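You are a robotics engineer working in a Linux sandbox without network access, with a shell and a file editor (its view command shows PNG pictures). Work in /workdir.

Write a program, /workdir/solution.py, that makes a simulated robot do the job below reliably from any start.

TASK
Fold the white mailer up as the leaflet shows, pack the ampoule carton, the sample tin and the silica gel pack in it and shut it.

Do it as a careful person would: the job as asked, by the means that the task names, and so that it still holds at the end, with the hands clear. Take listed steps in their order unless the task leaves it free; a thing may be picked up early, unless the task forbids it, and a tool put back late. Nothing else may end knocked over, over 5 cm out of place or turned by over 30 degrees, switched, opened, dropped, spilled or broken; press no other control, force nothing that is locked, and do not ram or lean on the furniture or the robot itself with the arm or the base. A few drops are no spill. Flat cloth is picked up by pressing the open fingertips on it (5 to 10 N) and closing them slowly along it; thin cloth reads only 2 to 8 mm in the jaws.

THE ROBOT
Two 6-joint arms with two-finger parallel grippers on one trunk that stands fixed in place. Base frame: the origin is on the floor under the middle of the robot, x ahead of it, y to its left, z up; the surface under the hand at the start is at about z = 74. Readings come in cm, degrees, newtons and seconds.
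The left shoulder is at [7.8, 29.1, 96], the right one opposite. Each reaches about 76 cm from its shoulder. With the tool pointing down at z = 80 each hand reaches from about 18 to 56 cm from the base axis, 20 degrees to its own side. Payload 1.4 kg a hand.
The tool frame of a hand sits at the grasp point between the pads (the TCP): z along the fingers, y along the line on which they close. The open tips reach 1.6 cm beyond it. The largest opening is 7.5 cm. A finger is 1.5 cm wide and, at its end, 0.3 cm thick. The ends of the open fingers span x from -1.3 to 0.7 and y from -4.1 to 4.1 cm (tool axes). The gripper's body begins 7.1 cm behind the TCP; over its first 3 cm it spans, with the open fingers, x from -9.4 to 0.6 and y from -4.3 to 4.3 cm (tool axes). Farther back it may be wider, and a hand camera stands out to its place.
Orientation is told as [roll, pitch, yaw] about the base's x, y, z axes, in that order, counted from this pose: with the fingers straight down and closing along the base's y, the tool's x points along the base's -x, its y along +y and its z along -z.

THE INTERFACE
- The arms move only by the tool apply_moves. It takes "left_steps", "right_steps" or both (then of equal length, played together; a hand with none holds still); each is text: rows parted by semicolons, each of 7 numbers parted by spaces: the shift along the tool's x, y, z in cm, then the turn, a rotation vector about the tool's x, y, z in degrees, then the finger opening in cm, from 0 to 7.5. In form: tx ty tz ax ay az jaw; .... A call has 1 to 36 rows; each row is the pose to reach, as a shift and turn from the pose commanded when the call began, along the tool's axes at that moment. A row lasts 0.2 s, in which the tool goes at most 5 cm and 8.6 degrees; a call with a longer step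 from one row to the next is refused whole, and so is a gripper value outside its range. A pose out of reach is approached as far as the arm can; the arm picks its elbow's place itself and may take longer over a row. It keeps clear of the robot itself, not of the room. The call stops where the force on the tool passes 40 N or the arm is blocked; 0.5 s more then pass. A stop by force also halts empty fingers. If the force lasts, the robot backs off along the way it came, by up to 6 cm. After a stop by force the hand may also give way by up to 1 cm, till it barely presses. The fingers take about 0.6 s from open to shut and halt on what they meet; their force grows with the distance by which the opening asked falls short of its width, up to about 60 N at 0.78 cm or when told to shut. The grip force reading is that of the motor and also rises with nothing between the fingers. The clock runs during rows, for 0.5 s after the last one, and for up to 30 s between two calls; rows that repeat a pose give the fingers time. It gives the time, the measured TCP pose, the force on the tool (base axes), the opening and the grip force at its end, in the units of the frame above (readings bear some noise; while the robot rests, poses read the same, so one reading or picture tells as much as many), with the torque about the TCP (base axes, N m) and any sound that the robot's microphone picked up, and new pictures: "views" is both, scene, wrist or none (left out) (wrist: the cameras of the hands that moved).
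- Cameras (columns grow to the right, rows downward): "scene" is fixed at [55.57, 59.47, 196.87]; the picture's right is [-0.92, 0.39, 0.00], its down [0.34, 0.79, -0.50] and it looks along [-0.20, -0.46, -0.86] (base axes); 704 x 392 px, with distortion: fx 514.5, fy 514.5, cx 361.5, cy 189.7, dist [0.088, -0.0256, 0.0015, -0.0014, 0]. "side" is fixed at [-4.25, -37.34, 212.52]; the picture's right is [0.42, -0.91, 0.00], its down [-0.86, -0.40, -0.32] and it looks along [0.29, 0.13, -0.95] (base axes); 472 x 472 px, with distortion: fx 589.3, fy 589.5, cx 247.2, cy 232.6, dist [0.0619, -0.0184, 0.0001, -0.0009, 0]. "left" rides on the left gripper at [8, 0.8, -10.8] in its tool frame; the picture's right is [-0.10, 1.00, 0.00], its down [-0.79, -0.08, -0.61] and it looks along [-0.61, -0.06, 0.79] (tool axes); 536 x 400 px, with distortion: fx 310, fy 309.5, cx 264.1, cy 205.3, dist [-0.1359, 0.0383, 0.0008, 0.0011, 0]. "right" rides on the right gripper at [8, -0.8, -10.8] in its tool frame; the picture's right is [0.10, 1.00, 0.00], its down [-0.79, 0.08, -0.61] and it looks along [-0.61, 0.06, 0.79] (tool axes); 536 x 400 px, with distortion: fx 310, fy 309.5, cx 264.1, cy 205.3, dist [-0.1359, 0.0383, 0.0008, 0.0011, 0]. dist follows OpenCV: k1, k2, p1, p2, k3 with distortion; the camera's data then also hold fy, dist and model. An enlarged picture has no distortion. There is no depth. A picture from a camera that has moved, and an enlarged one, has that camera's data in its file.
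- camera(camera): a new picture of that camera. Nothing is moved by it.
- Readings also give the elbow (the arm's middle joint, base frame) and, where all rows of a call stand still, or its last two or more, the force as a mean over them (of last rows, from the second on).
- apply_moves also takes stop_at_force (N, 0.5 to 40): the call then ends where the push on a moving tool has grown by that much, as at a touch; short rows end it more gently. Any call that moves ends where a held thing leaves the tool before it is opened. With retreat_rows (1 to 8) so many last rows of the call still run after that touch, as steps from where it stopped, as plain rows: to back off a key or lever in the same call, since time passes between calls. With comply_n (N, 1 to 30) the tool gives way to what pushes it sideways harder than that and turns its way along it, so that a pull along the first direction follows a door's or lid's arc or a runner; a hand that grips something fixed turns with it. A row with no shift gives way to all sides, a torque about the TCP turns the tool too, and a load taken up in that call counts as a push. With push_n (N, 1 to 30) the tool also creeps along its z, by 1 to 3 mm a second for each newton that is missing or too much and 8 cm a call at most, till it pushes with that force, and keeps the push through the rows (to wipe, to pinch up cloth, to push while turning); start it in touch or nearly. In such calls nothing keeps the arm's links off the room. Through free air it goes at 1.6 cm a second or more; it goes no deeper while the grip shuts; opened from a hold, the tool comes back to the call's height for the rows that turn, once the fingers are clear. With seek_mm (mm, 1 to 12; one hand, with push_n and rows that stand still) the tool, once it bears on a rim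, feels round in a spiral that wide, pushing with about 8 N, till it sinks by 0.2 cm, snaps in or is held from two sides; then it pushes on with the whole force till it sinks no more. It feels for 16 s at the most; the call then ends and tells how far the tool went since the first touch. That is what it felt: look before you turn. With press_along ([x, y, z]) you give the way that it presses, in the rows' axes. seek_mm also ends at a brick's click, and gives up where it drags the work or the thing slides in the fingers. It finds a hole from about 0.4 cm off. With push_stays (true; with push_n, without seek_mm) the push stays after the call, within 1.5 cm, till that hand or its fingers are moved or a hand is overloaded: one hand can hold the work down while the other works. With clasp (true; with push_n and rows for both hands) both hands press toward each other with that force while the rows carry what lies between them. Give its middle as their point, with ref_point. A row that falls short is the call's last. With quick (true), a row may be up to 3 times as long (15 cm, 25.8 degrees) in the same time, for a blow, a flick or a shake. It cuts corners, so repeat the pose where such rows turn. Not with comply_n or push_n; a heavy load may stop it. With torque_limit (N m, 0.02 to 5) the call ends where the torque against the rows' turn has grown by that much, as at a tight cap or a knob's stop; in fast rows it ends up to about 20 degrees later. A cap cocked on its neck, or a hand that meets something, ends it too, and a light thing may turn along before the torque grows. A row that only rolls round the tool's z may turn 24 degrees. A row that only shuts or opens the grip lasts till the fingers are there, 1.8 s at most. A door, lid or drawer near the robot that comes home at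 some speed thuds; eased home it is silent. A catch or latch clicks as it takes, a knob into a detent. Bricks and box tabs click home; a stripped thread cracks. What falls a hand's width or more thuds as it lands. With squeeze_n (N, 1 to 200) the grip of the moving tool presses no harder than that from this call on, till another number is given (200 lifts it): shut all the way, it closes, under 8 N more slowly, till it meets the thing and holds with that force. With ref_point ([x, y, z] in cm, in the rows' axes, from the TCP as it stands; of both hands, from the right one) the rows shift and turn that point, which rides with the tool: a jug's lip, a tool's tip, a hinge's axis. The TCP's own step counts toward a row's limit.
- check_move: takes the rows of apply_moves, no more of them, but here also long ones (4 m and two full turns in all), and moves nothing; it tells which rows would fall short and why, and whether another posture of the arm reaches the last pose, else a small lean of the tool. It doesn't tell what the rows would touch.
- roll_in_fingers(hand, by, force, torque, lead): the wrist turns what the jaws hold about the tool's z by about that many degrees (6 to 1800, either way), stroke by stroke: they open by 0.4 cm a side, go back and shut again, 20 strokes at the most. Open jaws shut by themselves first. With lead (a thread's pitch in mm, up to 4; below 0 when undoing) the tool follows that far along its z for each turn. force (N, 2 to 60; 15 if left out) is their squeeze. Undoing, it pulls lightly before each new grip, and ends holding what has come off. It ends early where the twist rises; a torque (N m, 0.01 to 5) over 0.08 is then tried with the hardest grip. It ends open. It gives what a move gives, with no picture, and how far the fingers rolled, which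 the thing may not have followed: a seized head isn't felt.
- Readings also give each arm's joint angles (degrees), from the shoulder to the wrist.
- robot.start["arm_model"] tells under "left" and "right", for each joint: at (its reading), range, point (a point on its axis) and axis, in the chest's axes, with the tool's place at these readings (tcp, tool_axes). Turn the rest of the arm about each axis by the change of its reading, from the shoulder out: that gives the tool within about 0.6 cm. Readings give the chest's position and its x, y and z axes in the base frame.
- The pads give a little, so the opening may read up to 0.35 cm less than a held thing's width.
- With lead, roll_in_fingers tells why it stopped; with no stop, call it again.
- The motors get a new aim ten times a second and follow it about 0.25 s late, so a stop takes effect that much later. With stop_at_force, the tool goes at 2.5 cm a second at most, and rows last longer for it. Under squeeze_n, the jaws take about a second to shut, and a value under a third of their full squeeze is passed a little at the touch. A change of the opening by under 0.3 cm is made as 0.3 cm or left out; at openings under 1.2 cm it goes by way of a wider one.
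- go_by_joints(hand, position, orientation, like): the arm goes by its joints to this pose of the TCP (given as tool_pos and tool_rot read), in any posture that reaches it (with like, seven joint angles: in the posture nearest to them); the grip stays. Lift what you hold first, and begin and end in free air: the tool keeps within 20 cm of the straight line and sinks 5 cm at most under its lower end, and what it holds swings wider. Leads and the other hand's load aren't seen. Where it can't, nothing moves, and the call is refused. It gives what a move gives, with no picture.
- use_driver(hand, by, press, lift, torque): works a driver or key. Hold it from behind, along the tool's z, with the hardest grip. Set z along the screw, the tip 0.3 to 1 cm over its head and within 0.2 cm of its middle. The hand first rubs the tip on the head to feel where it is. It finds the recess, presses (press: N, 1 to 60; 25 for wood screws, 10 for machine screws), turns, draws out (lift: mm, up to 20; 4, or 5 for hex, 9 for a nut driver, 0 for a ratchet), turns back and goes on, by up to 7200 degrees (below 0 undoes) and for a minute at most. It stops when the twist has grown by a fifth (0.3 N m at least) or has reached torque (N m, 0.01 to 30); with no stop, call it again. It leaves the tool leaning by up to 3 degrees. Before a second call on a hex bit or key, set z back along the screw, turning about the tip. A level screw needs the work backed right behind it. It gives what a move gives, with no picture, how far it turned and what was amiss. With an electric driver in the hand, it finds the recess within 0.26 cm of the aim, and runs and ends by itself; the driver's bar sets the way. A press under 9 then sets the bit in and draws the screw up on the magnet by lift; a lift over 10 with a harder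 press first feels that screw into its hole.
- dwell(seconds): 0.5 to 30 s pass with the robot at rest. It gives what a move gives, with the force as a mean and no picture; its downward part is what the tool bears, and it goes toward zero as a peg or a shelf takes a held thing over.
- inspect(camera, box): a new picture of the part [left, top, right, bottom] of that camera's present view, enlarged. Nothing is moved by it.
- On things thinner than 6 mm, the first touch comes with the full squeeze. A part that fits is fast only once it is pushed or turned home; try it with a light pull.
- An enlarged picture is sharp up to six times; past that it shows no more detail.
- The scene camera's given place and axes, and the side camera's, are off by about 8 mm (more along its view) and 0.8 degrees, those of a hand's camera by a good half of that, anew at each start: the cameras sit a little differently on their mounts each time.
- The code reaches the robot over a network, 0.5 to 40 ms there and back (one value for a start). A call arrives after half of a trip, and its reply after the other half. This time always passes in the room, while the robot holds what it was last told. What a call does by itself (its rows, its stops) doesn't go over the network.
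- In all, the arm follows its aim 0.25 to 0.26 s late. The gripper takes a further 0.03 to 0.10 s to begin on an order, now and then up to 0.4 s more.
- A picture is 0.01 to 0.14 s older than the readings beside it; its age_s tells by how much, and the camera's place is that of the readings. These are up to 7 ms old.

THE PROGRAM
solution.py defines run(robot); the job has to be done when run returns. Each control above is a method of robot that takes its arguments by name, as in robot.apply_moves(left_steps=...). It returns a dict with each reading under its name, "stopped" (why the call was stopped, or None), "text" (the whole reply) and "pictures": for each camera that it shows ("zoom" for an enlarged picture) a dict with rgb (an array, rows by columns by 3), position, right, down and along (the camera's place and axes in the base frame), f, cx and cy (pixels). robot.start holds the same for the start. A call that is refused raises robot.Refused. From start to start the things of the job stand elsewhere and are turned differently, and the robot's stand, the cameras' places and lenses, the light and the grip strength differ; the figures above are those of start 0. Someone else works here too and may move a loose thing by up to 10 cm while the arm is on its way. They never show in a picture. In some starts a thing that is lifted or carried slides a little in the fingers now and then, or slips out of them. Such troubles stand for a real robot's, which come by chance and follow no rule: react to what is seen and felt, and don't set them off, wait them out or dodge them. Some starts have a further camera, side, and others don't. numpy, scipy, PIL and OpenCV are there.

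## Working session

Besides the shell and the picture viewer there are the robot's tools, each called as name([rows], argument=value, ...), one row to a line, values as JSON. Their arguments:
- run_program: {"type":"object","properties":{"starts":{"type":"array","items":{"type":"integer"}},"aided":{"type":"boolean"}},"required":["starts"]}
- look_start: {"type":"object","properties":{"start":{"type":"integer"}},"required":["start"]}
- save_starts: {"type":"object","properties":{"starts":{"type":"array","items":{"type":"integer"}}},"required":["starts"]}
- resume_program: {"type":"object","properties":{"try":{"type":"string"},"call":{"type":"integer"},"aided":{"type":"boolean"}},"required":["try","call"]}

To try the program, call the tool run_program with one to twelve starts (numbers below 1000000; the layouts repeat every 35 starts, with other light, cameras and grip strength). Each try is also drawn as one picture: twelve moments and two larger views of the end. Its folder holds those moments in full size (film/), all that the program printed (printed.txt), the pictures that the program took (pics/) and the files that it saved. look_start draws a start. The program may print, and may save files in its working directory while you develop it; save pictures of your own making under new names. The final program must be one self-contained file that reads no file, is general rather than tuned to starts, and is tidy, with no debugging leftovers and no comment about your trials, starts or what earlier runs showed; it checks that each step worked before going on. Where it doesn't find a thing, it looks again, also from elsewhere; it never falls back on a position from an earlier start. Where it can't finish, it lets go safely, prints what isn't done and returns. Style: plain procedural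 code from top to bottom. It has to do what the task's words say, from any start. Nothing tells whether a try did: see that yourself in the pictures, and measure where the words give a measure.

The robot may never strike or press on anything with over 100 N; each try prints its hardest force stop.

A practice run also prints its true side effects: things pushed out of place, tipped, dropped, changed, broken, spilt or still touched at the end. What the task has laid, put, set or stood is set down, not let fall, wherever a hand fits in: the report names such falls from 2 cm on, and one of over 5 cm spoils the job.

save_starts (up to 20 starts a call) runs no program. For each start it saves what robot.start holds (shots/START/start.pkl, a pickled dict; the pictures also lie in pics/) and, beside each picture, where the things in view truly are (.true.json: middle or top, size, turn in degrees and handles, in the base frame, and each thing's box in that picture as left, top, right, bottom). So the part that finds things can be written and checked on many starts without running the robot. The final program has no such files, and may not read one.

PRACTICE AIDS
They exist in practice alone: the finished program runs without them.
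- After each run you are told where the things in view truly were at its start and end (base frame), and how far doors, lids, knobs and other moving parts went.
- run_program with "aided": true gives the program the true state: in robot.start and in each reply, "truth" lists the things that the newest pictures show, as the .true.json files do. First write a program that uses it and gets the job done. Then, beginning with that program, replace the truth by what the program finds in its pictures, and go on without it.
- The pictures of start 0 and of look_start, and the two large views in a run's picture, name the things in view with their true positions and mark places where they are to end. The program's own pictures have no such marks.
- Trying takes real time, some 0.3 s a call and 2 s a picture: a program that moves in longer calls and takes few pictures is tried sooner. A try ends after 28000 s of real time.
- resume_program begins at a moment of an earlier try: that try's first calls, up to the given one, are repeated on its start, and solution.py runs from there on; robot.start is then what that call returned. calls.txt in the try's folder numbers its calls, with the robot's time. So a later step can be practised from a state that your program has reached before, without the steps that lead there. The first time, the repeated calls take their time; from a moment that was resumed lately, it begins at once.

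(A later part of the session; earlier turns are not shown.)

run_program(starts=[1006,1007,1008,1009,1010,1011], aided=false)

```text
start 1006: the program ran to its end; ended at 920 s after 636 calls; force stops 0; side effects: none; picture: runs/122_start1006/film.png
truly, at the start (base frame, cm): white mailer middle [46.9, 3.5, 74.1], turned 129.0 degrees; ampoule carton middle [41.1, 31.4, 74.8], turned 99.0 degrees; white mailer inside top [46.6, 3.3, 74.3], turned 129.0 degrees; sample tin middle [26.4, 19.1, 74.8], turned -116.0 degrees; silica gel pack middle [36.6, -42.9, 74.8], turned 26.0 degrees; white mailer right inner wall middle [34.5, 18.9, 74.1], turned to 0.0 degrees (shut 90.0, open 0.0); white mailer tuck flap middle [26.0, -13.3, 74.1], turned to -0.0 degrees (shut 90.0, open 0.0); white mailer right wall top middle [36.7, 16.1, 74.1], turned to 0.0 degrees (shut 90.0, open 0.0); white mailer lid middle [32.8, -7.9, 74.1], turned to -0.0 degrees (shut 90.0, open 0.0); white mailer right outer wall middle [39.0, 13.3, 74.1], turned to -0.0 degrees (shut 90.0, open 0.0); white mailer right back ear middle [32.6, 6.9, 74.1], turned to 0.0 degrees (shut 90.0, open 0.0); white mailer right lid wing middle [26.0, 0.3, 74.1], turned to 0.0 degrees (shut 90.0, open 0.0); white mailer left lid wing middle [39.4, -16.2, 74.1], turned to 0.0 degrees (shut 90.0, open 0.0); white mailer back wall middle [39.7, -2.2, 74.1], turned to -0.0 degrees (shut 90.0, open 0.0); white mailer right front ear middle [46.6, 18.2, 74.1], turned to -0.0 degrees (shut 90.0, open 0.0); white mailer left back ear middle [47.2, -11.2, 74.1], turned to 0.0 degrees (shut 90.0, open 0.0)
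truly, at the end (base frame, cm): white mailer middle [35.0, -0.2, 74.1], turned -82.0 degrees; ampoule carton middle [34.9, -1.4, 75.1], turned -173.0 degrees; white mailer inside top [35.4, -0.2, 74.3], turned -82.0 degrees; sample tin middle [34.5, 3.2, 75.1], turned -138.0 degrees; silica gel pack middle [35.6, -5.4, 75.1], turned -172.0 degrees; white mailer left wall top middle [33.8, 8.7, 80.7], turned to 81.6 degrees (shut 90.0, open 0.0); white mailer right wall top middle [36.2, -9.2, 80.7], turned to 82.5 degrees (shut 90.0, open 0.0); white mailer left outer wall middle [33.8, 9.0, 77.4], turned to 89.6 degrees (shut 90.0, open 0.0); white mailer right front ear middle [33.0, -9.6, 77.3], turned to 89.5 degrees (shut 90.0, open 0.0); white mailer left inner wall middle [33.9, 8.3, 77.6], turned to 97.7 degrees (shut 90.0, open 0.0); white mailer left front ear middle [30.5, 8.2, 77.3], turned to 89.5 degrees (shut 90.0, open 0.0); white mailer left lid wing middle [34.1, 7.4, 78.1], turned to 103.1 degrees (shut 90.0, open 0.0); white mailer left back ear middle [37.0, 9.1, 77.2], turned to 89.5 degrees (shut 90.0, open 0.0); white mailer right outer wall middle [36.3, -9.5, 77.4], turned to 89.6 degrees (shut 90.0, open 0.0); white mailer right lid wing middle [36.2, -8.3, 78.0], turned to 90.9 degrees (shut 90.0, open 0.0); white mailer right inner wall middle [36.2, -8.8, 77.5], turned to 96.8 degrees (shut 90.0, open 0.0)
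truly, parts that move: white mailer right inner wall turns from 90 (shut) to 0 (open) degrees: 0 at the start, 0 to 103.5 on the way, 96.8 at the end; white mailer tuck flap turns from 90 (shut) to 0 (open) degrees: -0 at the start, -0.7 to 121.1 on the way, 88.4 at the end; white mailer right wall top turns from 90 (shut) to 0 (open) degrees: 0 at the start, 0 to 98.6 on the way, 82.5 at the end; white mailer lid turns from 90 (shut) to 0 (open) degrees: -0 at the start, -72.2 to 91.2 on the way, 91.2 at the end; white mailer right outer wall turns from 90 (shut) to 0 (open) degrees: -0 at the start, -0 to 90.4 on the way, 89.6 at the end; white mailer right back ear turns from 90 (shut) to 0 (open) degrees: 0 at the start, -78.9 to 148 on the way, 89.5 at the end; white mailer right lid wing turns from 90 (shut) to 0 (open) degrees: 0 at the start, 0 to 172 on the way, 90.9 at the end; white mailer left lid wing turns from 90 (shut) to 0 (open) degrees: 0 at the start, 0 to 172 on the way, 103.1 at the end
The mailer is folded, packed and shut.

start 1007: the program ran to its end; ended at 838 s after 574 calls; force stops 0; side effects: none; picture: runs/122_start1007/film.png
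truly, at the start (base frame, cm): white mailer middle [33.8, 6.8, 74.1], turned -85.0 degrees; ampoule carton middle [51.8, 35.2, 74.8], turned 169.0 degrees; white mailer inside top [34.2, 6.9, 74.3], turned -85.0 degrees; sample tin middle [43.4, 26.5, 74.8], turned -92.0 degrees; silica gel pack middle [32.3, -23.1, 74.8], turned -67.0 degrees; white mailer left inner wall middle [32.2, 26.5, 74.1], turned to 0.0 degrees (shut 90.0, open 0.0); white mailer left wall top middle [32.5, 23.0, 74.1], turned to 0.0 degrees (shut 90.0, open 0.0); white mailer right front ear middle [25.8, -5.5, 74.1], turned to -0.0 degrees (shut 90.0, open 0.0); white mailer front wall middle [24.7, 6.1, 74.1], turned to -0.0 degrees (shut 90.0, open 0.0); white mailer left outer wall middle [32.8, 19.4, 74.1], turned to -0.0 degrees (shut 90.0, open 0.0); white mailer right outer wall middle [34.9, -5.7, 74.1], turned to -0.0 degrees (shut 90.0, open 0.0); white mailer left back ear middle [41.8, 19.2, 74.1], turned to 0.0 degrees (shut 90.0, open 0.0); white mailer right wall top middle [35.1, -9.3, 74.1], turned to 0.0 degrees (shut 90.0, open 0.0); white mailer left front ear middle [23.9, 17.7, 74.1], turned to -0.0 degrees (shut 90.0, open 0.0); white mailer right inner wall middle [35.4, -12.8, 74.1], turned to 0.0 degrees (shut 90.0, open 0.0); white mailer right back ear middle [43.8, -4.0, 74.1], turned to 0.0 degrees (shut 90.0, open 0.0)
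truly, at the end (base frame, cm): white mailer middle [34.3, 0.8, 74.1], turned -87.0 degrees; sample tin middle [34.2, 4.7, 75.1], turned -178.0 degrees; silica gel pack middle [34.7, -4.5, 75.1], turned 3.0 degrees; white mailer left wall top middle [33.8, 9.8, 80.7], turned to 82.6 degrees (shut 90.0, open 0.0); white mailer right wall top middle [34.9, -8.3, 80.7], turned to 82.3 degrees (shut 90.0, open 0.0); white mailer left outer wall middle [33.8, 10.1, 77.4], turned to 89.6 degrees (shut 90.0, open 0.0); white mailer right front ear middle [31.6, -8.4, 77.3], turned to 89.5 degrees (shut 90.0, open 0.0); white mailer left front ear middle [30.5, 9.6, 77.3], turned to 89.5 degrees (shut 90.0, open 0.0); white mailer left inner wall middle [33.8, 9.4, 77.5], turned to 96.7 degrees (shut 90.0, open 0.0); white mailer left lid wing middle [33.9, 8.4, 78.1], turned to 103.2 degrees (shut 90.0, open 0.0); white mailer right outer wall middle [34.9, -8.6, 77.4], turned to 89.6 degrees (shut 90.0, open 0.0); white mailer right lid wing middle [34.9, -7.4, 78.0], turned to 91.0 degrees (shut 90.0, open 0.0); white mailer left back ear middle [37.0, 9.9, 77.2], turned to 89.5 degrees (shut 90.0, open 0.0); white mailer right inner wall middle [34.8, -7.9, 77.5], turned to 97.0 degrees (shut 90.0, open 0.0); white mailer lid middle [34.4, 0.8, 80.4], turned to 91.1 degrees (shut 90.0, open 0.0); white mailer front wall middle [28.4, 0.4, 77.4], turned to 89.2 degrees (shut 90.0, open 0.0)
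truly, parts that move: white mailer left inner wall turns from 90 (shut) to 0 (open) degrees: 0 at the start, 0 to 105.3 on the way, 96.7 at the end; white mailer left wall top turns from 90 (shut) to 0 (open) degrees: 0 at the start, 0 to 98.7 on the way, 82.6 at the end; white mailer right front ear turns from 90 (shut) to 0 (open) degrees: -0 at the start, -76 to 158.1 on the way, 89.5 at the end; white mailer front wall turns from 90 (shut) to 0 (open) degrees: -0 at the start, -0 to 160.7 on the way, 89.2 at the end; white mailer left outer wall turns from 90 (shut) to 0 (open) degrees: -0 at the start, -0.1 to 90.4 on the way, 89.6 at the end; white mailer right outer wall turns from 90 (shut) to 0 (open) degrees: -0 at the start, -0 to 91.7 on the way, 89.6 at the end; white mailer left back ear turns from 90 (shut) to 0 (open) degrees: 0 at the start, -75.3 to 149.9 on the way, 89.5 at the end; white mailer right wall top turns from 90 (shut) to 0 (open) degrees: 0 at the start, -0.1 to 98.7 on the way, 82.3 at the end
The mailer is folded, packed and shut.

start 1008: the program ran to its end; ended at 850 s after 602 calls; force stops 0; side effects: none; picture: runs/122_start1008/film.png
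truly, at the start (base frame, cm): white mailer middle [31.4, 2.5, 74.1], turned -76.0 degrees; ampoule carton middle [46.4, 31.9, 74.8], turned 29.0 degrees; white mailer inside top [31.8, 2.6, 74.3], turned -76.0 degrees; sample tin middle [26.0, 43.7, 74.8], turned 58.0 degrees; silica gel pack middle [29.6, -37.2, 74.8], turned -76.0 degrees; white mailer right front ear middle [25.4, -10.9, 74.1], turned to -0.0 degrees (shut 90.0, open 0.0); white mailer front wall middle [22.6, 0.3, 74.1], turned to 0.0 degrees (shut 90.0, open 0.0); white mailer right outer wall middle [34.4, -9.7, 74.1], turned to -0.0 degrees (shut 90.0, open 0.0); white mailer right wall top middle [35.3, -13.2, 74.1], turned to 0.0 degrees (shut 90.0, open 0.0); white mailer left inner wall middle [26.8, 21.7, 74.1], turned to 0.0 degrees (shut 90.0, open 0.0); white mailer right inner wall middle [36.1, -16.7, 74.1], turned to 0.0 degrees (shut 90.0, open 0.0); white mailer left wall top middle [27.6, 18.2, 74.1], turned to 0.0 degrees (shut 90.0, open 0.0); white mailer right back ear middle [42.9, -6.7, 74.1], turned to 0.0 degrees (shut 90.0, open 0.0); white mailer back wall middle [40.3, 4.7, 74.1], turned to -0.0 degrees (shut 90.0, open 0.0); white mailer left back ear middle [37.5, 15.9, 74.1], turned to 0.0 degrees (shut 90.0, open 0.0); white mailer left outer wall middle [28.5, 14.7, 74.1], turned to -0.0 degrees (shut 90.0, open 0.0)
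truly, at the end (base frame, cm): white mailer middle [35.4, 1.0, 74.1], turned -84.0 degrees; ampoule carton middle [35.8, 0.3, 75.1], turned 7.0 degrees; white mailer inside top [35.8, 1.1, 74.3], turned -84.0 degrees; sample tin middle [35.1, 5.1, 75.1], turned -89.0 degrees; silica gel pack middle [35.9, -3.8, 75.1], turned 2.0 degrees; white mailer left wall top middle [34.5, 10.0, 80.7], turned to 81.7 degrees (shut 90.0, open 0.0); white mailer right wall top middle [36.3, -8.0, 80.7], turned to 82.4 degrees (shut 90.0, open 0.0); white mailer left outer wall middle [34.4, 10.3, 77.4], turned to 89.6 degrees (shut 90.0, open 0.0); white mailer right front ear middle [33.0, -8.3, 77.3], turned to 89.5 degrees (shut 90.0, open 0.0); white mailer left front ear middle [31.2, 9.6, 77.3], turned to 89.5 degrees (shut 90.0, open 0.0); white mailer left inner wall middle [34.5, 9.6, 77.5], turned to 97.6 degrees (shut 90.0, open 0.0); white mailer left lid wing middle [34.6, 8.6, 78.2], turned to 103.1 degrees (shut 90.0, open 0.0); white mailer right outer wall middle [36.3, -8.3, 77.4], turned to 89.6 degrees (shut 90.0, open 0.0); white mailer right lid wing middle [36.3, -7.1, 78.1], turned to 91.0 degrees (shut 90.0, open 0.0); white mailer left back ear middle [37.7, 10.3, 77.2], turned to 89.5 degrees (shut 90.0, open 0.0); white mailer right inner wall middle [36.3, -7.6, 77.5], turned to 96.9 degrees (shut 90.0, open 0.0)
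truly, parts that move: white mailer right front ear turns from 90 (shut) to 0 (open) degrees: -0 at the start, -75.9 to 156.9 on the way, 89.5 at the end; white mailer front wall turns from 90 (shut) to 0 (open) degrees: 0 at the start, 0 to 160.7 on the way, 89.3 at the end; white mailer right outer wall turns from 90 (shut) to 0 (open) degrees: -0 at the start, -0 to 91.9 on the way, 89.6 at the end; white mailer right wall top turns from 90 (shut) to 0 (open) degrees: 0 at the start, 0 to 99.1 on the way, 82.4 at the end; white mailer left inner wall turns from 90 (shut) to 0 (open) degrees: 0 at the start, -0.2 to 101.2 on the way, 97.6 at the end; white mailer right inner wall turns from 90 (shut) to 0 (open) degrees: 0 at the start, 0 to 104.8 on the way, 96.9 at the end; white mailer left wall top turns from 90 (shut) to 0 (open) degrees: 0 at the start, -0.2 to 98.5 on the way, 81.7 at the end; white mailer right back ear turns from 90 (shut) to 0 (open) degrees: 0 at the start, -78.8 to 151.5 on the way, 89.5 at the end
The mailer is folded, packed and shut.

start 1009: the program ran to its end; ended at 866 s after 603 calls; force stops 0; side effects: none; picture: runs/122_start1009/film.png
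truly, at the start (base frame, cm): white mailer middle [38.7, -4.4, 74.1], turned -44.0 degrees; ampoule carton middle [35.1, 46.0, 74.8], turned -86.0 degrees; white mailer inside top [39.0, -4.2, 74.3], turned -44.0 degrees; sample tin middle [29.4, 21.6, 74.8], turned -115.0 degrees; silica gel pack middle [39.0, -30.4, 74.8], turned -142.0 degrees; white mailer left back ear middle [36.6, 10.1, 74.1], turned to 0.0 degrees (shut 90.0, open 0.0); white mailer left lid wing middle [43.8, 16.0, 74.1], turned to 0.0 degrees (shut 90.0, open 0.0); white mailer left wall top middle [27.1, 6.8, 74.1], turned to 0.0 degrees (shut 90.0, open 0.0); white mailer left inner wall middle [24.6, 9.3, 74.1], turned to 0.0 degrees (shut 90.0, open 0.0); white mailer left outer wall middle [29.7, 4.3, 74.1], turned to -0.0 degrees (shut 90.0, open 0.0); white mailer back wall middle [45.1, 2.1, 74.1], turned to -0.0 degrees (shut 90.0, open 0.0); white mailer lid middle [51.3, 8.6, 74.1], turned to -0.0 degrees (shut 90.0, open 0.0); white mailer left front ear middle [24.1, -2.8, 74.1], turned to -0.0 degrees (shut 90.0, open 0.0); white mailer front wall middle [32.3, -11.0, 74.1], turned to 0.0 degrees (shut 90.0, open 0.0); white mailer tuck flap middle [57.3, 14.8, 74.1], turned to -0.0 degrees (shut 90.0, open 0.0); white mailer right front ear middle [40.8, -19.0, 74.1], turned to -0.0 degrees (shut 90.0, open 0.0)
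truly, at the end (base frame, cm): white mailer middle [35.5, 2.8, 74.1], turned -87.0 degrees; ampoule carton middle [35.6, 1.8, 75.1], turned -177.0 degrees; white mailer inside top [35.9, 2.8, 74.3], turned -87.0 degrees; sample tin middle [35.3, 6.5, 75.1], turned 178.0 degrees; silica gel pack middle [36.0, -2.5, 75.1], turned 3.0 degrees; white mailer left wall top middle [35.0, 11.8, 80.7], turned to 82.6 degrees (shut 90.0, open 0.0); white mailer right wall top middle [36.0, -6.2, 80.7], turned to 82.6 degrees (shut 90.0, open 0.0); white mailer left outer wall middle [35.0, 12.1, 77.4], turned to 89.6 degrees (shut 90.0, open 0.0); white mailer left front ear middle [31.7, 11.6, 77.3], turned to 89.5 degrees (shut 90.0, open 0.0); white mailer left inner wall middle [35.0, 11.4, 77.5], turned to 96.7 degrees (shut 90.0, open 0.0); white mailer left lid wing middle [35.2, 10.4, 78.1], turned to 103.2 degrees (shut 90.0, open 0.0); white mailer right outer wall middle [36.0, -6.6, 77.4], turned to 89.6 degrees (shut 90.0, open 0.0); white mailer right lid wing middle [36.0, -5.3, 78.0], turned to 91.9 degrees (shut 90.0, open 0.0); white mailer right inner wall middle [35.9, -5.9, 77.5], turned to 96.7 degrees (shut 90.0, open 0.0); white mailer left back ear middle [38.2, 11.9, 77.2], turned to 89.5 degrees (shut 90.0, open 0.0); white mailer right back ear middle [39.2, -6.1, 77.2], turned to 89.5 degrees (shut 90.0, open 0.0)
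truly, parts that move: white mailer left back ear turns from 90 (shut) to 0 (open) degrees: 0 at the start, -75.2 to 150.4 on the way, 89.5 at the end; white mailer left lid wing turns from 90 (shut) to 0 (open) degrees: 0 at the start, 0 to 172 on the way, 103.2 at the end; white mailer left wall top turns from 90 (shut) to 0 (open) degrees: 0 at the start, 0 to 99.3 on the way, 82.6 at the end; white mailer left inner wall turns from 90 (shut) to 0 (open) degrees: 0 at the start, 0 to 109.6 on the way, 96.7 at the end; white mailer left outer wall turns from 90 (shut) to 0 (open) degrees: -0 at the start, -0.7 to 90.4 on the way, 89.6 at the end; white mailer back wall turns from 90 (shut) to 0 (open) degrees: -0 at the start, -0.6 to 161.7 on the way, 90.9 at the end; white mailer lid turns from 90 (shut) to 0 (open) degrees: -0 at the start, -71.9 to 91.4 on the way, 91.4 at the end; white mailer left front ear turns from 90 (shut) to 0 (open) degrees: -0 at the start, -77.3 to 154.5 on the way, 89.5 at the end
packing the gel pack: stopped in row 21 (right hand): the held thing left the tool; the commanded pose is now the measured one
The mailer is folded, packed and shut.

start 1010: the program ran to its end; ended at 447 s after 397 calls; force stops 0; side effects: none; picture: runs/122_start1010/film.png
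truly, at the start (base frame, cm): white mailer middle [37.3, 1.3, 74.1], turned -44.0 degrees; ampoule carton middle [36.6, 30.4, 74.8], turned 97.0 degrees; white mailer inside top [37.5, 1.6, 74.3], turned -44.0 degrees; sample tin middle [49.7, 31.8, 74.8], turned -8.0 degrees; silica gel pack middle [27.9, -23.0, 74.8], turned 62.0 degrees; white mailer front wall middle [30.9, -5.3, 74.1], turned to 0.0 degrees (shut 90.0, open 0.0); white mailer right front ear middle [39.4, -13.2, 74.1], turned to -0.0 degrees (shut 90.0, open 0.0); white mailer left front ear middle [22.6, 2.8, 74.1], turned to -0.0 degrees (shut 90.0, open 0.0); white mailer right outer wall middle [46.3, -7.4, 74.1], turned to -0.0 degrees (shut 90.0, open 0.0); white mailer left wall top middle [25.6, 12.5, 74.1], turned to -0.0 degrees (shut 90.0, open 0.0); white mailer left outer wall middle [28.2, 10.0, 74.1], turned to -0.0 degrees (shut 90.0, open 0.0); white mailer left inner wall middle [23.0, 15.0, 74.1], turned to -0.0 degrees (shut 90.0, open 0.0); white mailer right wall top middle [48.9, -9.9, 74.1], turned to 0.0 degrees (shut 90.0, open 0.0); white mailer left back ear middle [35.1, 15.9, 74.1], turned to 0.0 degrees (shut 90.0, open 0.0); white mailer right inner wall middle [51.5, -12.3, 74.1], turned to 0.0 degrees (shut 90.0, open 0.0); white mailer back wall middle [43.6, 7.9, 74.1], turned to -0.0 degrees (shut 90.0, open 0.0)
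truly, at the end (base frame, cm): white mailer middle [38.4, 0.7, 74.1], turned -82.0 degrees; ampoule carton middle [36.6, 35.2, 74.8], turned -180.0 degrees; white mailer inside top [38.7, 0.7, 74.3], turned -82.0 degrees; sample tin middle [49.7, 31.8, 74.8], turned -8.0 degrees; silica gel pack middle [36.7, -34.5, 74.8], turned 90.0 degrees; white mailer left wall top middle [36.2, 16.7, 74.2], turned to 0.0 degrees (shut 90.0, open 0.0); white mailer left outer wall middle [36.7, 13.2, 74.2], turned to 0.0 degrees (shut 90.0, open 0.0); white mailer left inner wall middle [35.7, 20.2, 74.2], turned to -0.0 degrees (shut 90.0, open 0.0); white mailer right wall top middle [40.5, -15.4, 74.2], turned to 0.1 degrees (shut 90.0, open 0.0); white mailer right outer wall middle [40.0, -11.8, 74.1], turned to -0.0 degrees (shut 90.0, open 0.0); white mailer right front ear middle [31.0, -12.0, 74.2], turned to 0.0 degrees (shut 90.0, open 0.0); white mailer right inner wall middle [41.0, -18.9, 74.2], turned to -0.0 degrees (shut 90.0, open 0.0); white mailer left back ear middle [45.7, 13.4, 74.2], turned to 0.0 degrees (shut 90.0, open 0.0); white mailer left front ear middle [27.9, 11.0, 74.2], turned to 0.0 degrees (shut 90.0, open 0.0); white mailer right back ear middle [48.8, -9.6, 74.2], turned to 0.0 degrees (shut 90.0, open 0.0); white mailer front wall middle [29.3, -0.5, 74.2], turned to 0.1 degrees (shut 90.0, open 0.0)
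truly, parts that move: white mailer front wall turns from 90 (shut) to 0 (open) degrees: 0 at the start, 0 to 0.1 on the way, 0.1 at the end; white mailer right front ear turns from 90 (shut) to 0 (open) degrees: -0 at the start, -0 to -0 on the way, 0 at the end; white mailer left front ear turns from 90 (shut) to 0 (open) degrees: -0 at the start, -0 to -0 on the way, 0 at the end; white mailer right outer wall turns from 90 (shut) to 0 (open) degrees: -0 at the start, -0 to -0 on the way, -0 at the end; white mailer left wall top turns from 90 (shut) to 0 (open) degrees: -0 at the start, -0 to -0 on the way, 0 at the end; white mailer left outer wall turns from 90 (shut) to 0 (open) degrees: -0 at the start, -0 to -0 on the way, 0 at the end; white mailer left inner wall turns from 90 (shut) to 0 (open) degrees: -0 at the start, -0 to -0 on the way, -0 at the end; white mailer right wall top turns from 90 (shut) to 0 (open) degrees: 0 at the start, 0 to 0.2 on the way, 0.1 at the end
Stopped: the blank did not come to its place. Not done: laying the blank out; taking its measure; folding the front and back walls up; folding the ears in; folding the side walls; packing; shutting the lid.

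start 1011: the program ran to its end; ended at 852 s after 575 calls; force stops 0; side effects: none; picture: runs/122_start1011/film.png
truly, at the start (base frame, cm): white mailer middle [44.2, 3.8, 74.1], turned -101.0 degrees; ampoule carton middle [26.9, 33.2, 74.8], turned -34.0 degrees; white mailer inside top [44.6, 3.7, 74.3], turned -101.0 degrees; sample tin middle [49.0, 33.1, 74.8], turned 151.0 degrees; silica gel pack middle [26.3, -10.3, 74.8], turned -43.0 degrees; white mailer right front ear middle [33.2, -6.0, 74.1], turned to -0.0 degrees (shut 90.0, open 0.0); white mailer front wall middle [35.2, 5.5, 74.1], turned to 0.0 degrees (shut 90.0, open 0.0); white mailer right outer wall middle [41.8, -8.6, 74.1], turned to -0.0 degrees (shut 90.0, open 0.0); white mailer right wall top middle [41.2, -12.1, 74.1], turned to 0.0 degrees (shut 90.0, open 0.0); white mailer right inner wall middle [40.5, -15.6, 74.1], turned to 0.0 degrees (shut 90.0, open 0.0); white mailer left front ear middle [37.4, 16.9, 74.1], turned to -0.0 degrees (shut 90.0, open 0.0); white mailer left inner wall middle [47.8, 23.2, 74.1], turned to 0.0 degrees (shut 90.0, open 0.0); white mailer left wall top middle [47.1, 19.7, 74.1], turned to 0.0 degrees (shut 90.0, open 0.0); white mailer left outer wall middle [46.5, 16.2, 74.1], turned to -0.0 degrees (shut 90.0, open 0.0); white mailer right back ear middle [50.9, -9.3, 74.1], turned to 0.0 degrees (shut 90.0, open 0.0); white mailer back wall middle [53.2, 2.1, 74.1], turned to -0.0 degrees (shut 90.0, open 0.0)
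truly, at the end (base frame, cm): white mailer middle [33.9, 2.6, 74.1], turned -88.0 degrees; ampoule carton middle [34.0, 1.5, 75.1], turned 3.0 degrees; sample tin middle [33.8, 6.3, 75.1], turned 63.0 degrees; silica gel pack middle [34.0, -2.6, 75.1], turned 1.0 degrees; white mailer left wall top middle [33.6, 11.6, 80.7], turned to 81.5 degrees (shut 90.0, open 0.0); white mailer right wall top middle [34.1, -6.5, 80.7], turned to 82.5 degrees (shut 90.0, open 0.0); white mailer left outer wall middle [33.6, 11.9, 77.4], turned to 89.6 degrees (shut 90.0, open 0.0); white mailer left front ear middle [30.3, 11.5, 77.3], turned to 89.5 degrees (shut 90.0, open 0.0); white mailer left inner wall middle [33.6, 11.2, 77.6], turned to 97.8 degrees (shut 90.0, open 0.0); white mailer right front ear middle [30.8, -6.5, 77.3], turned to 89.5 degrees (shut 90.0, open 0.0); white mailer left lid wing middle [33.7, 10.2, 78.1], turned to 103.2 degrees (shut 90.0, open 0.0); white mailer right outer wall middle [34.1, -6.8, 77.4], turned to 89.6 degrees (shut 90.0, open 0.0); white mailer right lid wing middle [34.2, -5.6, 78.0], turned to 91.3 degrees (shut 90.0, open 0.0); white mailer right inner wall middle [34.1, -6.1, 77.5], turned to 96.8 degrees (shut 90.0, open 0.0); white mailer left back ear middle [36.8, 11.7, 77.2], turned to 89.5 degrees (shut 90.0, open 0.0); white mailer right back ear middle [37.3, -6.4, 77.2], turned to 89.5 degrees (shut 90.0, open 0.0)
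truly, parts that move: white mailer right front ear turns from 90 (shut) to 0 (open) degrees: -0 at the start, -77.5 to 158.2 on the way, 89.5 at the end; white mailer front wall turns from 90 (shut) to 0 (open) degrees: 0 at the start, 0 to 161.2 on the way, 89.2 at the end; white mailer right outer wall turns from 90 (shut) to 0 (open) degrees: -0 at the start, -0.1 to 90.6 on the way, 89.6 at the end; white mailer right wall top turns from 90 (shut) to 0 (open) degrees: 0 at the start, 0 to 99.1 on the way, 82.5 at the end; white mailer right inner wall turns from 90 (shut) to 0 (open) degrees: 0 at the start, 0 to 109.3 on the way, 96.8 at the end; white mailer left front ear turns from 90 (shut) to 0 (open) degrees: -0 at the start, -77.5 to 155.8 on the way, 89.5 at the end; white mailer left inner wall turns from 90 (shut) to 0 (open) degrees: 0 at the start, 0 to 105.3 on the way, 97.8 at the end; white mailer left wall top turns from 90 (shut) to 0 (open) degrees: 0 at the start, 0 to 98.5 on the way, 81.5 at the end
The mailer is folded, packed and shut.
```

```bash
cd /workdir; cat src/arrange.py
```

```text
# ---------------------------------------------------------------- getting to know the place
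# Poses from which the left hand looks over the table: fingertips, [roll, pitch, yaw] and opening.
VIEWS = [((27, 28, 100), (0, 10, 0), 7.5), ((36, 30, 100), (0, -18, 5), 0), ((34, 17, 97), (5, -12, -35), 7.5),
         ((38, 20, 92), (22, -5, -75), 7.5), ((30, 22, 96), (-10, 0, 20), 0), ((38, 12, 99), (0, -15, -20), 0)]


def go_to_view(side, number, jaw=None):
    tip, rpy, opening = VIEWS[number]
    swing(hand_on(side), np.multiply(tip, (1, -side, 1)), from_rpy(np.multiply(rpy, (-side, 1, -side))),
          opening if jaw is None else jaw)


def look_around(views):
    """Pictures from the scene camera with the hands out of its way, and from each hand at these views."""
    for side in (-1, 1):
        go_to_view(side, 0)
    S["scene"] = look("scene")
    shots = [S["scene"]]
    for side in (-1, 1):
        for number in views:
            go_to_view(side, number)
            shots.append(look(hand_on(side)))
        go_to_view(side, 0)
    return shots


def add_sightings(shots, places):
    """Calibrate anew with the shots that show the flat blank near these places. Gives how many of them each camera took."""
    S["lays"].append(S["box"].copy())
    sighted = [shot for shot, place in zip(shots, places) if sight_blank(shot, place)]
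    for shot in sighted:
        if shot.get("jaw", 0) > 7:
            shot["tips"] = fingertips_in(shot)
    S["sightings"] += sighted
    calibrate()
    return [sum(shot["name"] == name and shot["misfit"] < 3 for shot in sighted) for name in CAMERAS]


def get_bearings():
    """Learn the table's colour, find the blank, calibrate on it, map the table and find the things to pack."""
    shots = []
    for views in ((0, 1, 2, 3), (4, 5, 2, 3)):
        new = look_around(views)
        shots += new
        for name in CAMERAS:
            S["tints"][name] = np.median([table_tone(shot)[0] for shot in shots if shot["name"] == name])
        S["box"] = find_blank([prepare(shot) for shot in new])
        if min(add_sightings(new, map(seeming_place, new)) - np.array([2, 2, 1])) >= 0:
            map_table([prepare(shot) for shot in shots])
            if all([find_thing(name, new) for name in THINGS]):
                return
    raise Trouble("the mailer and the three things to pack were not all found")


def calibrate_closely():
    """Look at the flat blank from nearby, with the wrists turned in many ways."""
    shots = []
    for side in (-1, 1):
        go_to_view(-side, 0)
        for roll, pitch, yaw, z in ((0, 0, -30, 88), (20, -10, -70, 82), (-20, -30, -40, 80), (-10, 15, -80, 84),
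                                    (10, 10, 10, 81), (15, -25, 20, 84)):
            rot = from_rpy([-side * roll, pitch, -side * yaw])
            gaze, eye = rot @ (-0.35, 0, 0.93), rot @ (8, 0, -12.4)
            tip = W(0, 0, 0) - eye - gaze * (TABLE - z - eye[2]) / gaze[2]
            tip[0] = max(tip[0], 26)
            if is_free(hand_on(side), tip, rot, 7.5):
                swing(hand_on(side), tip, rot, 7.5)
                shots.append(look(hand_on(side)))
    go_to_view(1, 0)
    shots.append(look("scene"))
    if min(add_sightings(shots, [S["box"]] * len(shots))[:2]) < 2:
        raise Trouble("the blank could not be made out from nearby")
    take_stock()


def posture(hand, tip, rot):
    """Like solve, but from the arm's usual posture."""
    way = tip - S["arm"][hand]["points"][0]
    bearing, heading = np.degrees(np.arctan2((way[1], -rot[1, 0]), (way[0], -rot[0, 0])))
    return solve(hand, tip, rot, np.array([-bearing, 40, 80, 40, 90, np.clip(wrap(heading - bearing), -100, 100)]))


def is_free(hand, tip, rot, jaw):
    """Whether a hand reaches this pose and keeps off the robot's shelf, what stands on the table and the mailer's walls."""
    q, miss = posture(hand, tip, rot)
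    balls = arm_balls(hand, q, jaw)
    x, _, z, radius = balls.T
    rim = placed_rim(S["angles"])
    to_card = np.linalg.norm(rim[rim[:, 2] > TABLE + 4, None] - balls[:, :3], axis=2).min(0, initial=99)
    return miss < 0.05 and not (((x - radius < 15.3) & (z - radius < 86)) | (to_card < radius + 0.3)
                                | ((value_at(S["room"], balls) < radius + 0.5) & (z - radius < TABLE + 27))).any()


def robot_allows(hand, tip, rot):
    pose = chain(hand, posture(hand, tip, rot)[0])[:2]
    return "robot's body" not in S["robot"].check_move(**as_steps(hand, [(*pose, 7.5)]))["text"]


# ---------------------------------------------------------------- picking up and setting down
def hand_for(name):
    return "right" if name == "gel pack" else "left"


def grip_pose(place, heading, lean, bank=0, floor=0):
    """The fingertips' pose on a thing that lies at place, floor cm above the table."""
    rot = turn(Z, heading) @ turn(X, bank) @ turn(Y, -lean) @ DOWN
    return np.r_[place[:2], TABLE + floor + 0.95 + 0.007 * abs(lean) + 0.04 * abs(bank)] + 0.6 * rot[:, 2], rot


def can_grip(name, place, *attitude):
    tip, rot = grip_pose(place, *attitude)
    fingers = tip + np.outer((-3.6, -2.6, 2.6, 3.6), rot[:, 1])
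    return (all(outside_of(other, spot, fingers).min() > 0.8 for other, spot in S["things"].items() if other != name)
            and all(is_free(hand_for(name), tip - back * rot[:, 2], rot, 7.5) for back in (0, 7))
            and robot_allows(hand_for(name), tip - 0.8 * X, rot))


def choose_grip(name):
    """The handiest grip on a thing: by how much the hand is turned from its long side, its lean and its bank."""
    place = S["things"][name]
    way = place[:2] - S["arm"][hand_for(name)]["points"][0, :2]
    askew = place[2] - np.degrees(np.arctan2(way[1], way[0]))
    turns = {"carton": (0, 180), "gel pack": (90, 270), "tin": range(0, 360, 20)}[name]
    grips = [(wrap(askew + turned), turned, lean, bank) for turned in turns
             for lean in range(-15, 41, 5) for bank in (0, 9, -9) if abs(wrap(askew + turned)) < 125]
    for _, turned, lean, bank in sorted(grips, key=lambda grip: abs(grip[0]) / 3 + abs(grip[2] - 16) + 4 * abs(grip[3])):
        if can_grip(name, place, place[2] + turned, lean, bank):
            return turned, lean, bank
    return None


def seek(name):
    """Find a thing that is not where it was."""
    for views in ((0, 1), (2, 4, 5)):
        if find_thing(name, look_around(views)):
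            return
    raise Trouble("the %s is nowhere to be seen" % name)


def crowded(name):
    """The table's cells where there is no room for this thing because of others, of what stands about or of the edge."""
    others = [outside_of(other, place, CELLS) < 2.5 for other, place in S["things"].items() if other != name]
    return np.any([*others, S["room"] < 3, ~on_table(CELLS, 0.3)], 0)


def stretch_over(cells, corners):
    """How many cm of a way lead over the marked cells."""
    return sum(value_at(cells, np.linspace(a, b, 20)).mean() * np.linalg.norm((b - a)[:2]) for a, b in zip(corners, corners[1:]))


def coax(name):
    """Press the shut fingers on a thing that cannot be gripped where it lies, and slide it to where there is more room."""
    hand, place = hand_for(name), S["things"][name][:2]
    rim = placed_rim(S["angles"])[::3, :2]
    taken = crowded(name) | (CELLS[..., 0] < 21) | (np.linalg.norm(CELLS[:, :, None] - rim, axis=3).min(2) < 4)
    goals = place + np.array([4.5 * turn(Z, way)[:2, 0] for way in range(0, 360, 20)])
    reach = np.linalg.norm(goals - S["arm"][hand]["points"][0, :2], axis=1)
    goal = goals[(np.minimum(value_at(distance_to(taken), goals), 6) - value_at(distance_to(~taken), goals)
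                  - 0.3 * (np.abs(reach - 37) - 10).clip(0)).argmax()]
    for lean in (10, 20, 0, 30, -10, 40, 50):
        for heading in (0, -30, 30, -60, 60):
            rot = grip_pose(place, heading, lean)[1]
            start, end = at_height(np.array([place, goal]), THICK)
            if all(is_free(hand, tip, rot, 0) and robot_allows(hand, tip - 0.8 * X, rot) for tip in (start, end)):
                swing(hand, start + 7 * Z, rot, 0)
                move({hand: [(start + Z, rot, 0)]}, step=1.5)
                move({hand: [(start, rot, 0), (start, rot, 0, -7 * Z), (end, rot, 0, -7 * Z)]}, step=0.4)
                shift(hand, 0 * Z, 7 * Z, step=1.5)
                return seek(name)
    raise Trouble("the %s lies out of reach" % name)


def pick_up(name):
    """Look at a thing from close by, grip it and lift it a little. Gives the grip."""
    hand = hand_for(name)
    for _ in range(8):
        grip = choose_grip(name)
        if grip is None:
            coax(name)
            continue
        before, width = S["things"][name], THINGS[name][grip[0] % 180 == 0]
        tip, rot = grip_pose(before, before[2] + grip[0], *grip[1:])
        swing(hand, tip - 7 * rot[:, 2], rot, 7.5)
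        if not find_thing(name, [look(hand)]):
            seek(name)
            continue
        place = S["things"][name]
        place[2] = before[2] + wrap(2 * (place[2] - before[2])) / 2
        if np.abs((place - before) / (1.5, 1.5, 8)).max() > 1:
            continue
        tip, rot = grip_pose(place, place[2] + grip[0], *grip[1:])
        move({hand: [(tip - 2.5 * rot[:, 2], rot, 7.5)]}, step=1.5)
        move({hand: [(tip, rot, 7.5)]}, step=0.5, stop_at_force=15)
        if tip_pose(hand)[0][2] < tip[2] + 0.6:
            move({hand: [(tip, rot, 0)] * 2}, squeeze_n=25)
            if abs(S["reply"][hand + "_width"] - width + 0.1) < 0.45 and S["reply"][hand + "_finger_force"] > 10:
                return grip
        let_go(hand, 7.5)
    raise Trouble("the %s could not be gripped" % name)


def let_go(hand, jaw):
    p, rot = meant_pose(hand)[:2]
    move({hand: [(p, rot, jaw)] * 3}, squeeze_n=200)
    shift(hand, -2.5 * rot[:, 2], -8 * rot[:, 2], step=1.2)


def carry(name, path, step=1.5, **options):
    """Take the held thing through poses (tip, axes)."""
    hand = hand_for(name)
    move({hand: [(tip, rot, 0) for tip, rot in path]}, step=step, carrying=True, **options)
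    if S["reply"][hand + "_width"] < 2.5:
        raise Trouble("the %s slipped out of the fingers" % name)


def set_down(name, tip, rot):
    hand = hand_for(name)
    carry(name, [(tip + 0.6 * Z, rot), (tip - 0.1 * Z, rot)], 0.35, stop_at_force=10)
    let_go(hand, S["reply"][hand + "_width"] + 0.9)


def in_easy_reach(hand, spots):
    return spots[(np.abs(np.linalg.norm(spots - S["arm"][hand]["points"][0, :2], axis=1) - 37) < 13) & (spots[:, 0] > 28)]


def put_at(name, spots, taken):
    """Put a thing at the first of these spots that suits the grip, carrying it over bare table where that can be done."""
    hand = hand_for(name)
    turned, lean, _ = pick_up(name)
    spot = next((spot for spot in spots[:60] if can_grip(name, spot, 0, lean)), None)
    if spot is None:
        raise Trouble("there is no room for the %s" % name)
    (start, first), (tip, rot) = meant_pose(hand)[:2], grip_pose(spot, 0, lean)
    middle = (start + tip)[:2] / 2
    corner = min([middle, *in_easy_reach(hand, patch_of(middle, 10, 2).reshape(-1, 2))],
                 key=lambda corner: stretch_over(taken + 0.25, [start[:2], corner, tip[:2]]))
    halfway = from_vector(to_vector(rot @ first.T) / 2) @ first
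    carry(name, [(start + 3.5 * Z, first), (np.r_[corner, tip[2] + 3.5], halfway), (tip + 3.5 * Z, rot)])
    set_down(name, tip, rot)
    S["things"][name] = np.r_[spot, -turned]
    find_thing(name, [look(hand)])


def move_aside(name, unwanted):
    """Put a thing at the spot where it is least in the way, unless it would gain little by that."""
    shape = outside_of(name, (0, 0, 90 * (name == "gel pack")), patch_of((0, 0), 4, CELL)) < 0.3
    taken = drawn(blank_mask(S["box"][2], 1.5), S["box"]) | crowded(name)
    home = (37, -35 if name == "gel pack" else 35)
    cost = (maximum_filter(unwanted + 99 * taken + 0.4 * ~on_table(CELLS, 2), footprint=shape)
            + 0.03 * np.linalg.norm(CELLS - home, axis=2))
    now = unwanted[outside_of(name, S["things"][name], CELLS) < 0.3].max()
    better = np.nonzero(cost[::2, ::2] < now - 1)
    spots = CELLS[::2, ::2][better][np.argsort(cost[::2, ::2][better])]
    spots = in_easy_reach(hand_for(name), spots)
    if not len(spots):
        return False
    try:
        put_at(name, spots, taken)
    except Trouble as trouble:
        print("moving the %s aside: %s" % (name, trouble))
        back_off()
        seek(name)
    return True


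# ---------------------------------------------------------------- sliding the blank to where it can be folded
def rim_of_blank(places):
    """Points round the flat blank, for places of any shape (..., 3)."""
    a, rim = np.radians(places[..., 2:]), OUTLINE[::4]
    return np.stack([places[..., :1] + np.cos(a) * rim[:, 0] - np.sin(a) * rim[:, 1],
                     places[..., 1:2] + np.sin(a) * rim[:, 0] + np.cos(a) * rim[:, 1]], -1)


def work_place():
    """Where both hands reach all creases, the front wall lies on the table and there is room on both sides."""
    places = np.array([(max(38.3, S["edges"][0, 0] + 10.3), y, -85.5) for y in np.arange(-4, 7.1, 0.5)])
    room = np.minimum(*(value_at(S["room"], rim_of_blank(places + drift)).min(1) for drift in (0, (0.3, -0.5, -6))))
    cost = 0.1 * np.abs(places[:, 1]) + (3 - room).clip(0) + 0.5 * (40 + places[:, 1] - S["edges"][1, 1]).clip(0)
    return places[cost.argmin()]


def plan_slide(goal):
    """Places that lead the blank to goal, clear of what stands about, on the table and, if it can, clear of the things."""
    places = goal + np.moveaxis(np.mgrid[-10:21, -28:24, 0:360:6], 0, -1)
    rim = rim_of_blank(places)
    danger = 20 * (3.5 - np.minimum(S["room"], CELLS[..., 0] - 9).clip(0, 3.5)) ** 2
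    for name, place in S["things"].items():
        danger += 2 * (outside_of(name, place, CELLS) < 2.5)
    middle = rim[..., 0].mean(-1)
    cost = 1 + value_at(danger, rim).max(-1) + 5 * (S["edges"][0, 0] + 9 - middle).clip(0) + 0.2 * (middle - 46).clip(0)
    steps = [step for step in np.mgrid[-1:2, -1:2, -1:2].reshape(3, -1).T if step.any()]
    cost[[0, -1]] = cost[:, [0, -1]] = np.inf
    left = np.full(cost.shape, np.inf)
    left[10, 28, 0] = 0
    for _ in range(70):
        for step in steps:
            left = np.minimum(left, np.roll(left, -step, (0, 1, 2)) + cost * np.linalg.norm(step * (1, 1, 1.5)))
    cell = np.round((S["box"] - places[0, 0, 0]) / (1, 1, 6)).astype(int)
    cell = np.r_[np.clip(cell[:2], 1, np.array(cost.shape[:2]) - 2), cell[2] % 60]
    path = [places[tuple(cell)]]
    while left[tuple(cell)] > 0:
        cell = min(((cell + step) % cost.shape for step in steps), key=lambda near: left[tuple(near)])
        path.append(places[tuple(cell)])
    return path


def slide(change):
    """Press on the blank with both shut hands and slide it by change = (x, y, turn). The pads creep, so they go farther."""
    middle, twist = W(0, 0, CARD), 1.8 * change[2] + np.clip(2 * change[2], -2, 2)

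    def pose(centre, side, part):
        way = np.r_[change[:2], 0] + (turn(Z, change[2]) - np.eye(3)) @ (centre - middle)
        way *= 1.4 + 0.5 / max(np.linalg.norm(way), 0.5)
        tip = centre + part * way - turn(Z, twist * (part - 0.5)) @ Y * side * 10.5
        return tip, from_rpy([0, -np.interp(tip[0], [28, 36, 45, 54], [-2, 12, 14, 30]), 20 * side]), 0

    def fit_to_press(centre):
        tips = np.array([[pose(centre, side, part)[0] for side in (-1, 1)] for part in (0, 1)])
        slid = (box_frame(S["box"] + change)[0] - tips[1]) @ -box_frame(S["box"] + change)[1]
        on_card = all((panel_at(point + patch_of((0, 0), 1.6, 0.8)) >= 0).mean() > 0.75 for point in (*B(tips[0])[:, :2], *slid[:, :2]))
        return on_card and on_table(tips[..., :2], 1.5).all() and all(
            is_free(hand_on(side), *pose(centre, side, part)) for side in (-1, 1) for part in (0, 1))

    centres = at_height(patch_of(middle, 16, 1), CARD).reshape(-1, 3)
    centres = centres[np.argsort(np.linalg.norm((centres - middle) * 0.4, axis=1) + np.linalg.norm(centres[:, :2] - (38, 0), axis=1))]
    centre = next(filter(fit_to_press, centres), None)
    if centre is None:
        raise Trouble("the hands find no hold on the blank")

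    def both(*stations, **options):
        move({hand_on(side): [(pose(centre, side, part)[0] + up * Z, *pose(centre, side, part)[1:]) for part, up in stations]
              for side in (-1, 1)}, **options)

    both((0, 6), (0, 1.2))
    both((0, -0.1), step=0.3)
    both(*[(part, -0.1) for part in np.r_[0, 0, np.linspace(0, 1, 5), 1, 1]], step=0.7, push_n=4,
         press_along=(S["aim"]["left"][1].T @ -Z).tolist())
    both((1, 7))
    for hand in HANDS:
        take_up_aim(hand)
    S["box"] = S["box"] + change
    S["box"][2] = wrap(S["box"][2])


def make_room(goal):
    """Slide the blank to goal, and put the things aside that would be in the way."""
    sliding = False
    reserved = distance_to(np.any([drawn(blank_mask(goal[2] - drift), goal + (drift / 10, 0, 0)) for drift in (0, 8, 16)], 0))
    for _ in range(40):
        path = plan_slide(goal)
        changes = [np.r_[place[:2] - S["box"][:2], wrap(place[2] - S["box"][2])] for place in path]
        count = next((i for i, change in enumerate(changes) if i > 1 and np.abs(change / (4.5, 4.5, 20)).max() > 1), len(path))
        swept = [drawn(blank_mask(place[2]), place) for place in path]
        unwanted = (6 - reserved).clip(0) + sum((2.5 - distance_to(np.any(part, 0))).clip(0) for part in (swept, swept[:count]))
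        if any(move_aside(name, unwanted) for name in THINGS):
            sliding = False
            for side in (-1, 1):
                go_to_view(side, 0)
        elif np.abs(changes[-1] / (0.6, 1, 3)).max() < 1:
            return
        else:
            if not sliding:
                for side in (-1, 1):
                    swing(hand_on(side), (33, -14 * side, 88), from_rpy([0, -12, 20 * side]), 0)
            sliding = True
            slide(changes[count - 1])
            survey()
    raise Trouble("the blank did not come to its place")


def lay_out():
    S["work"] = work_place()
    make_room(S["work"])
```

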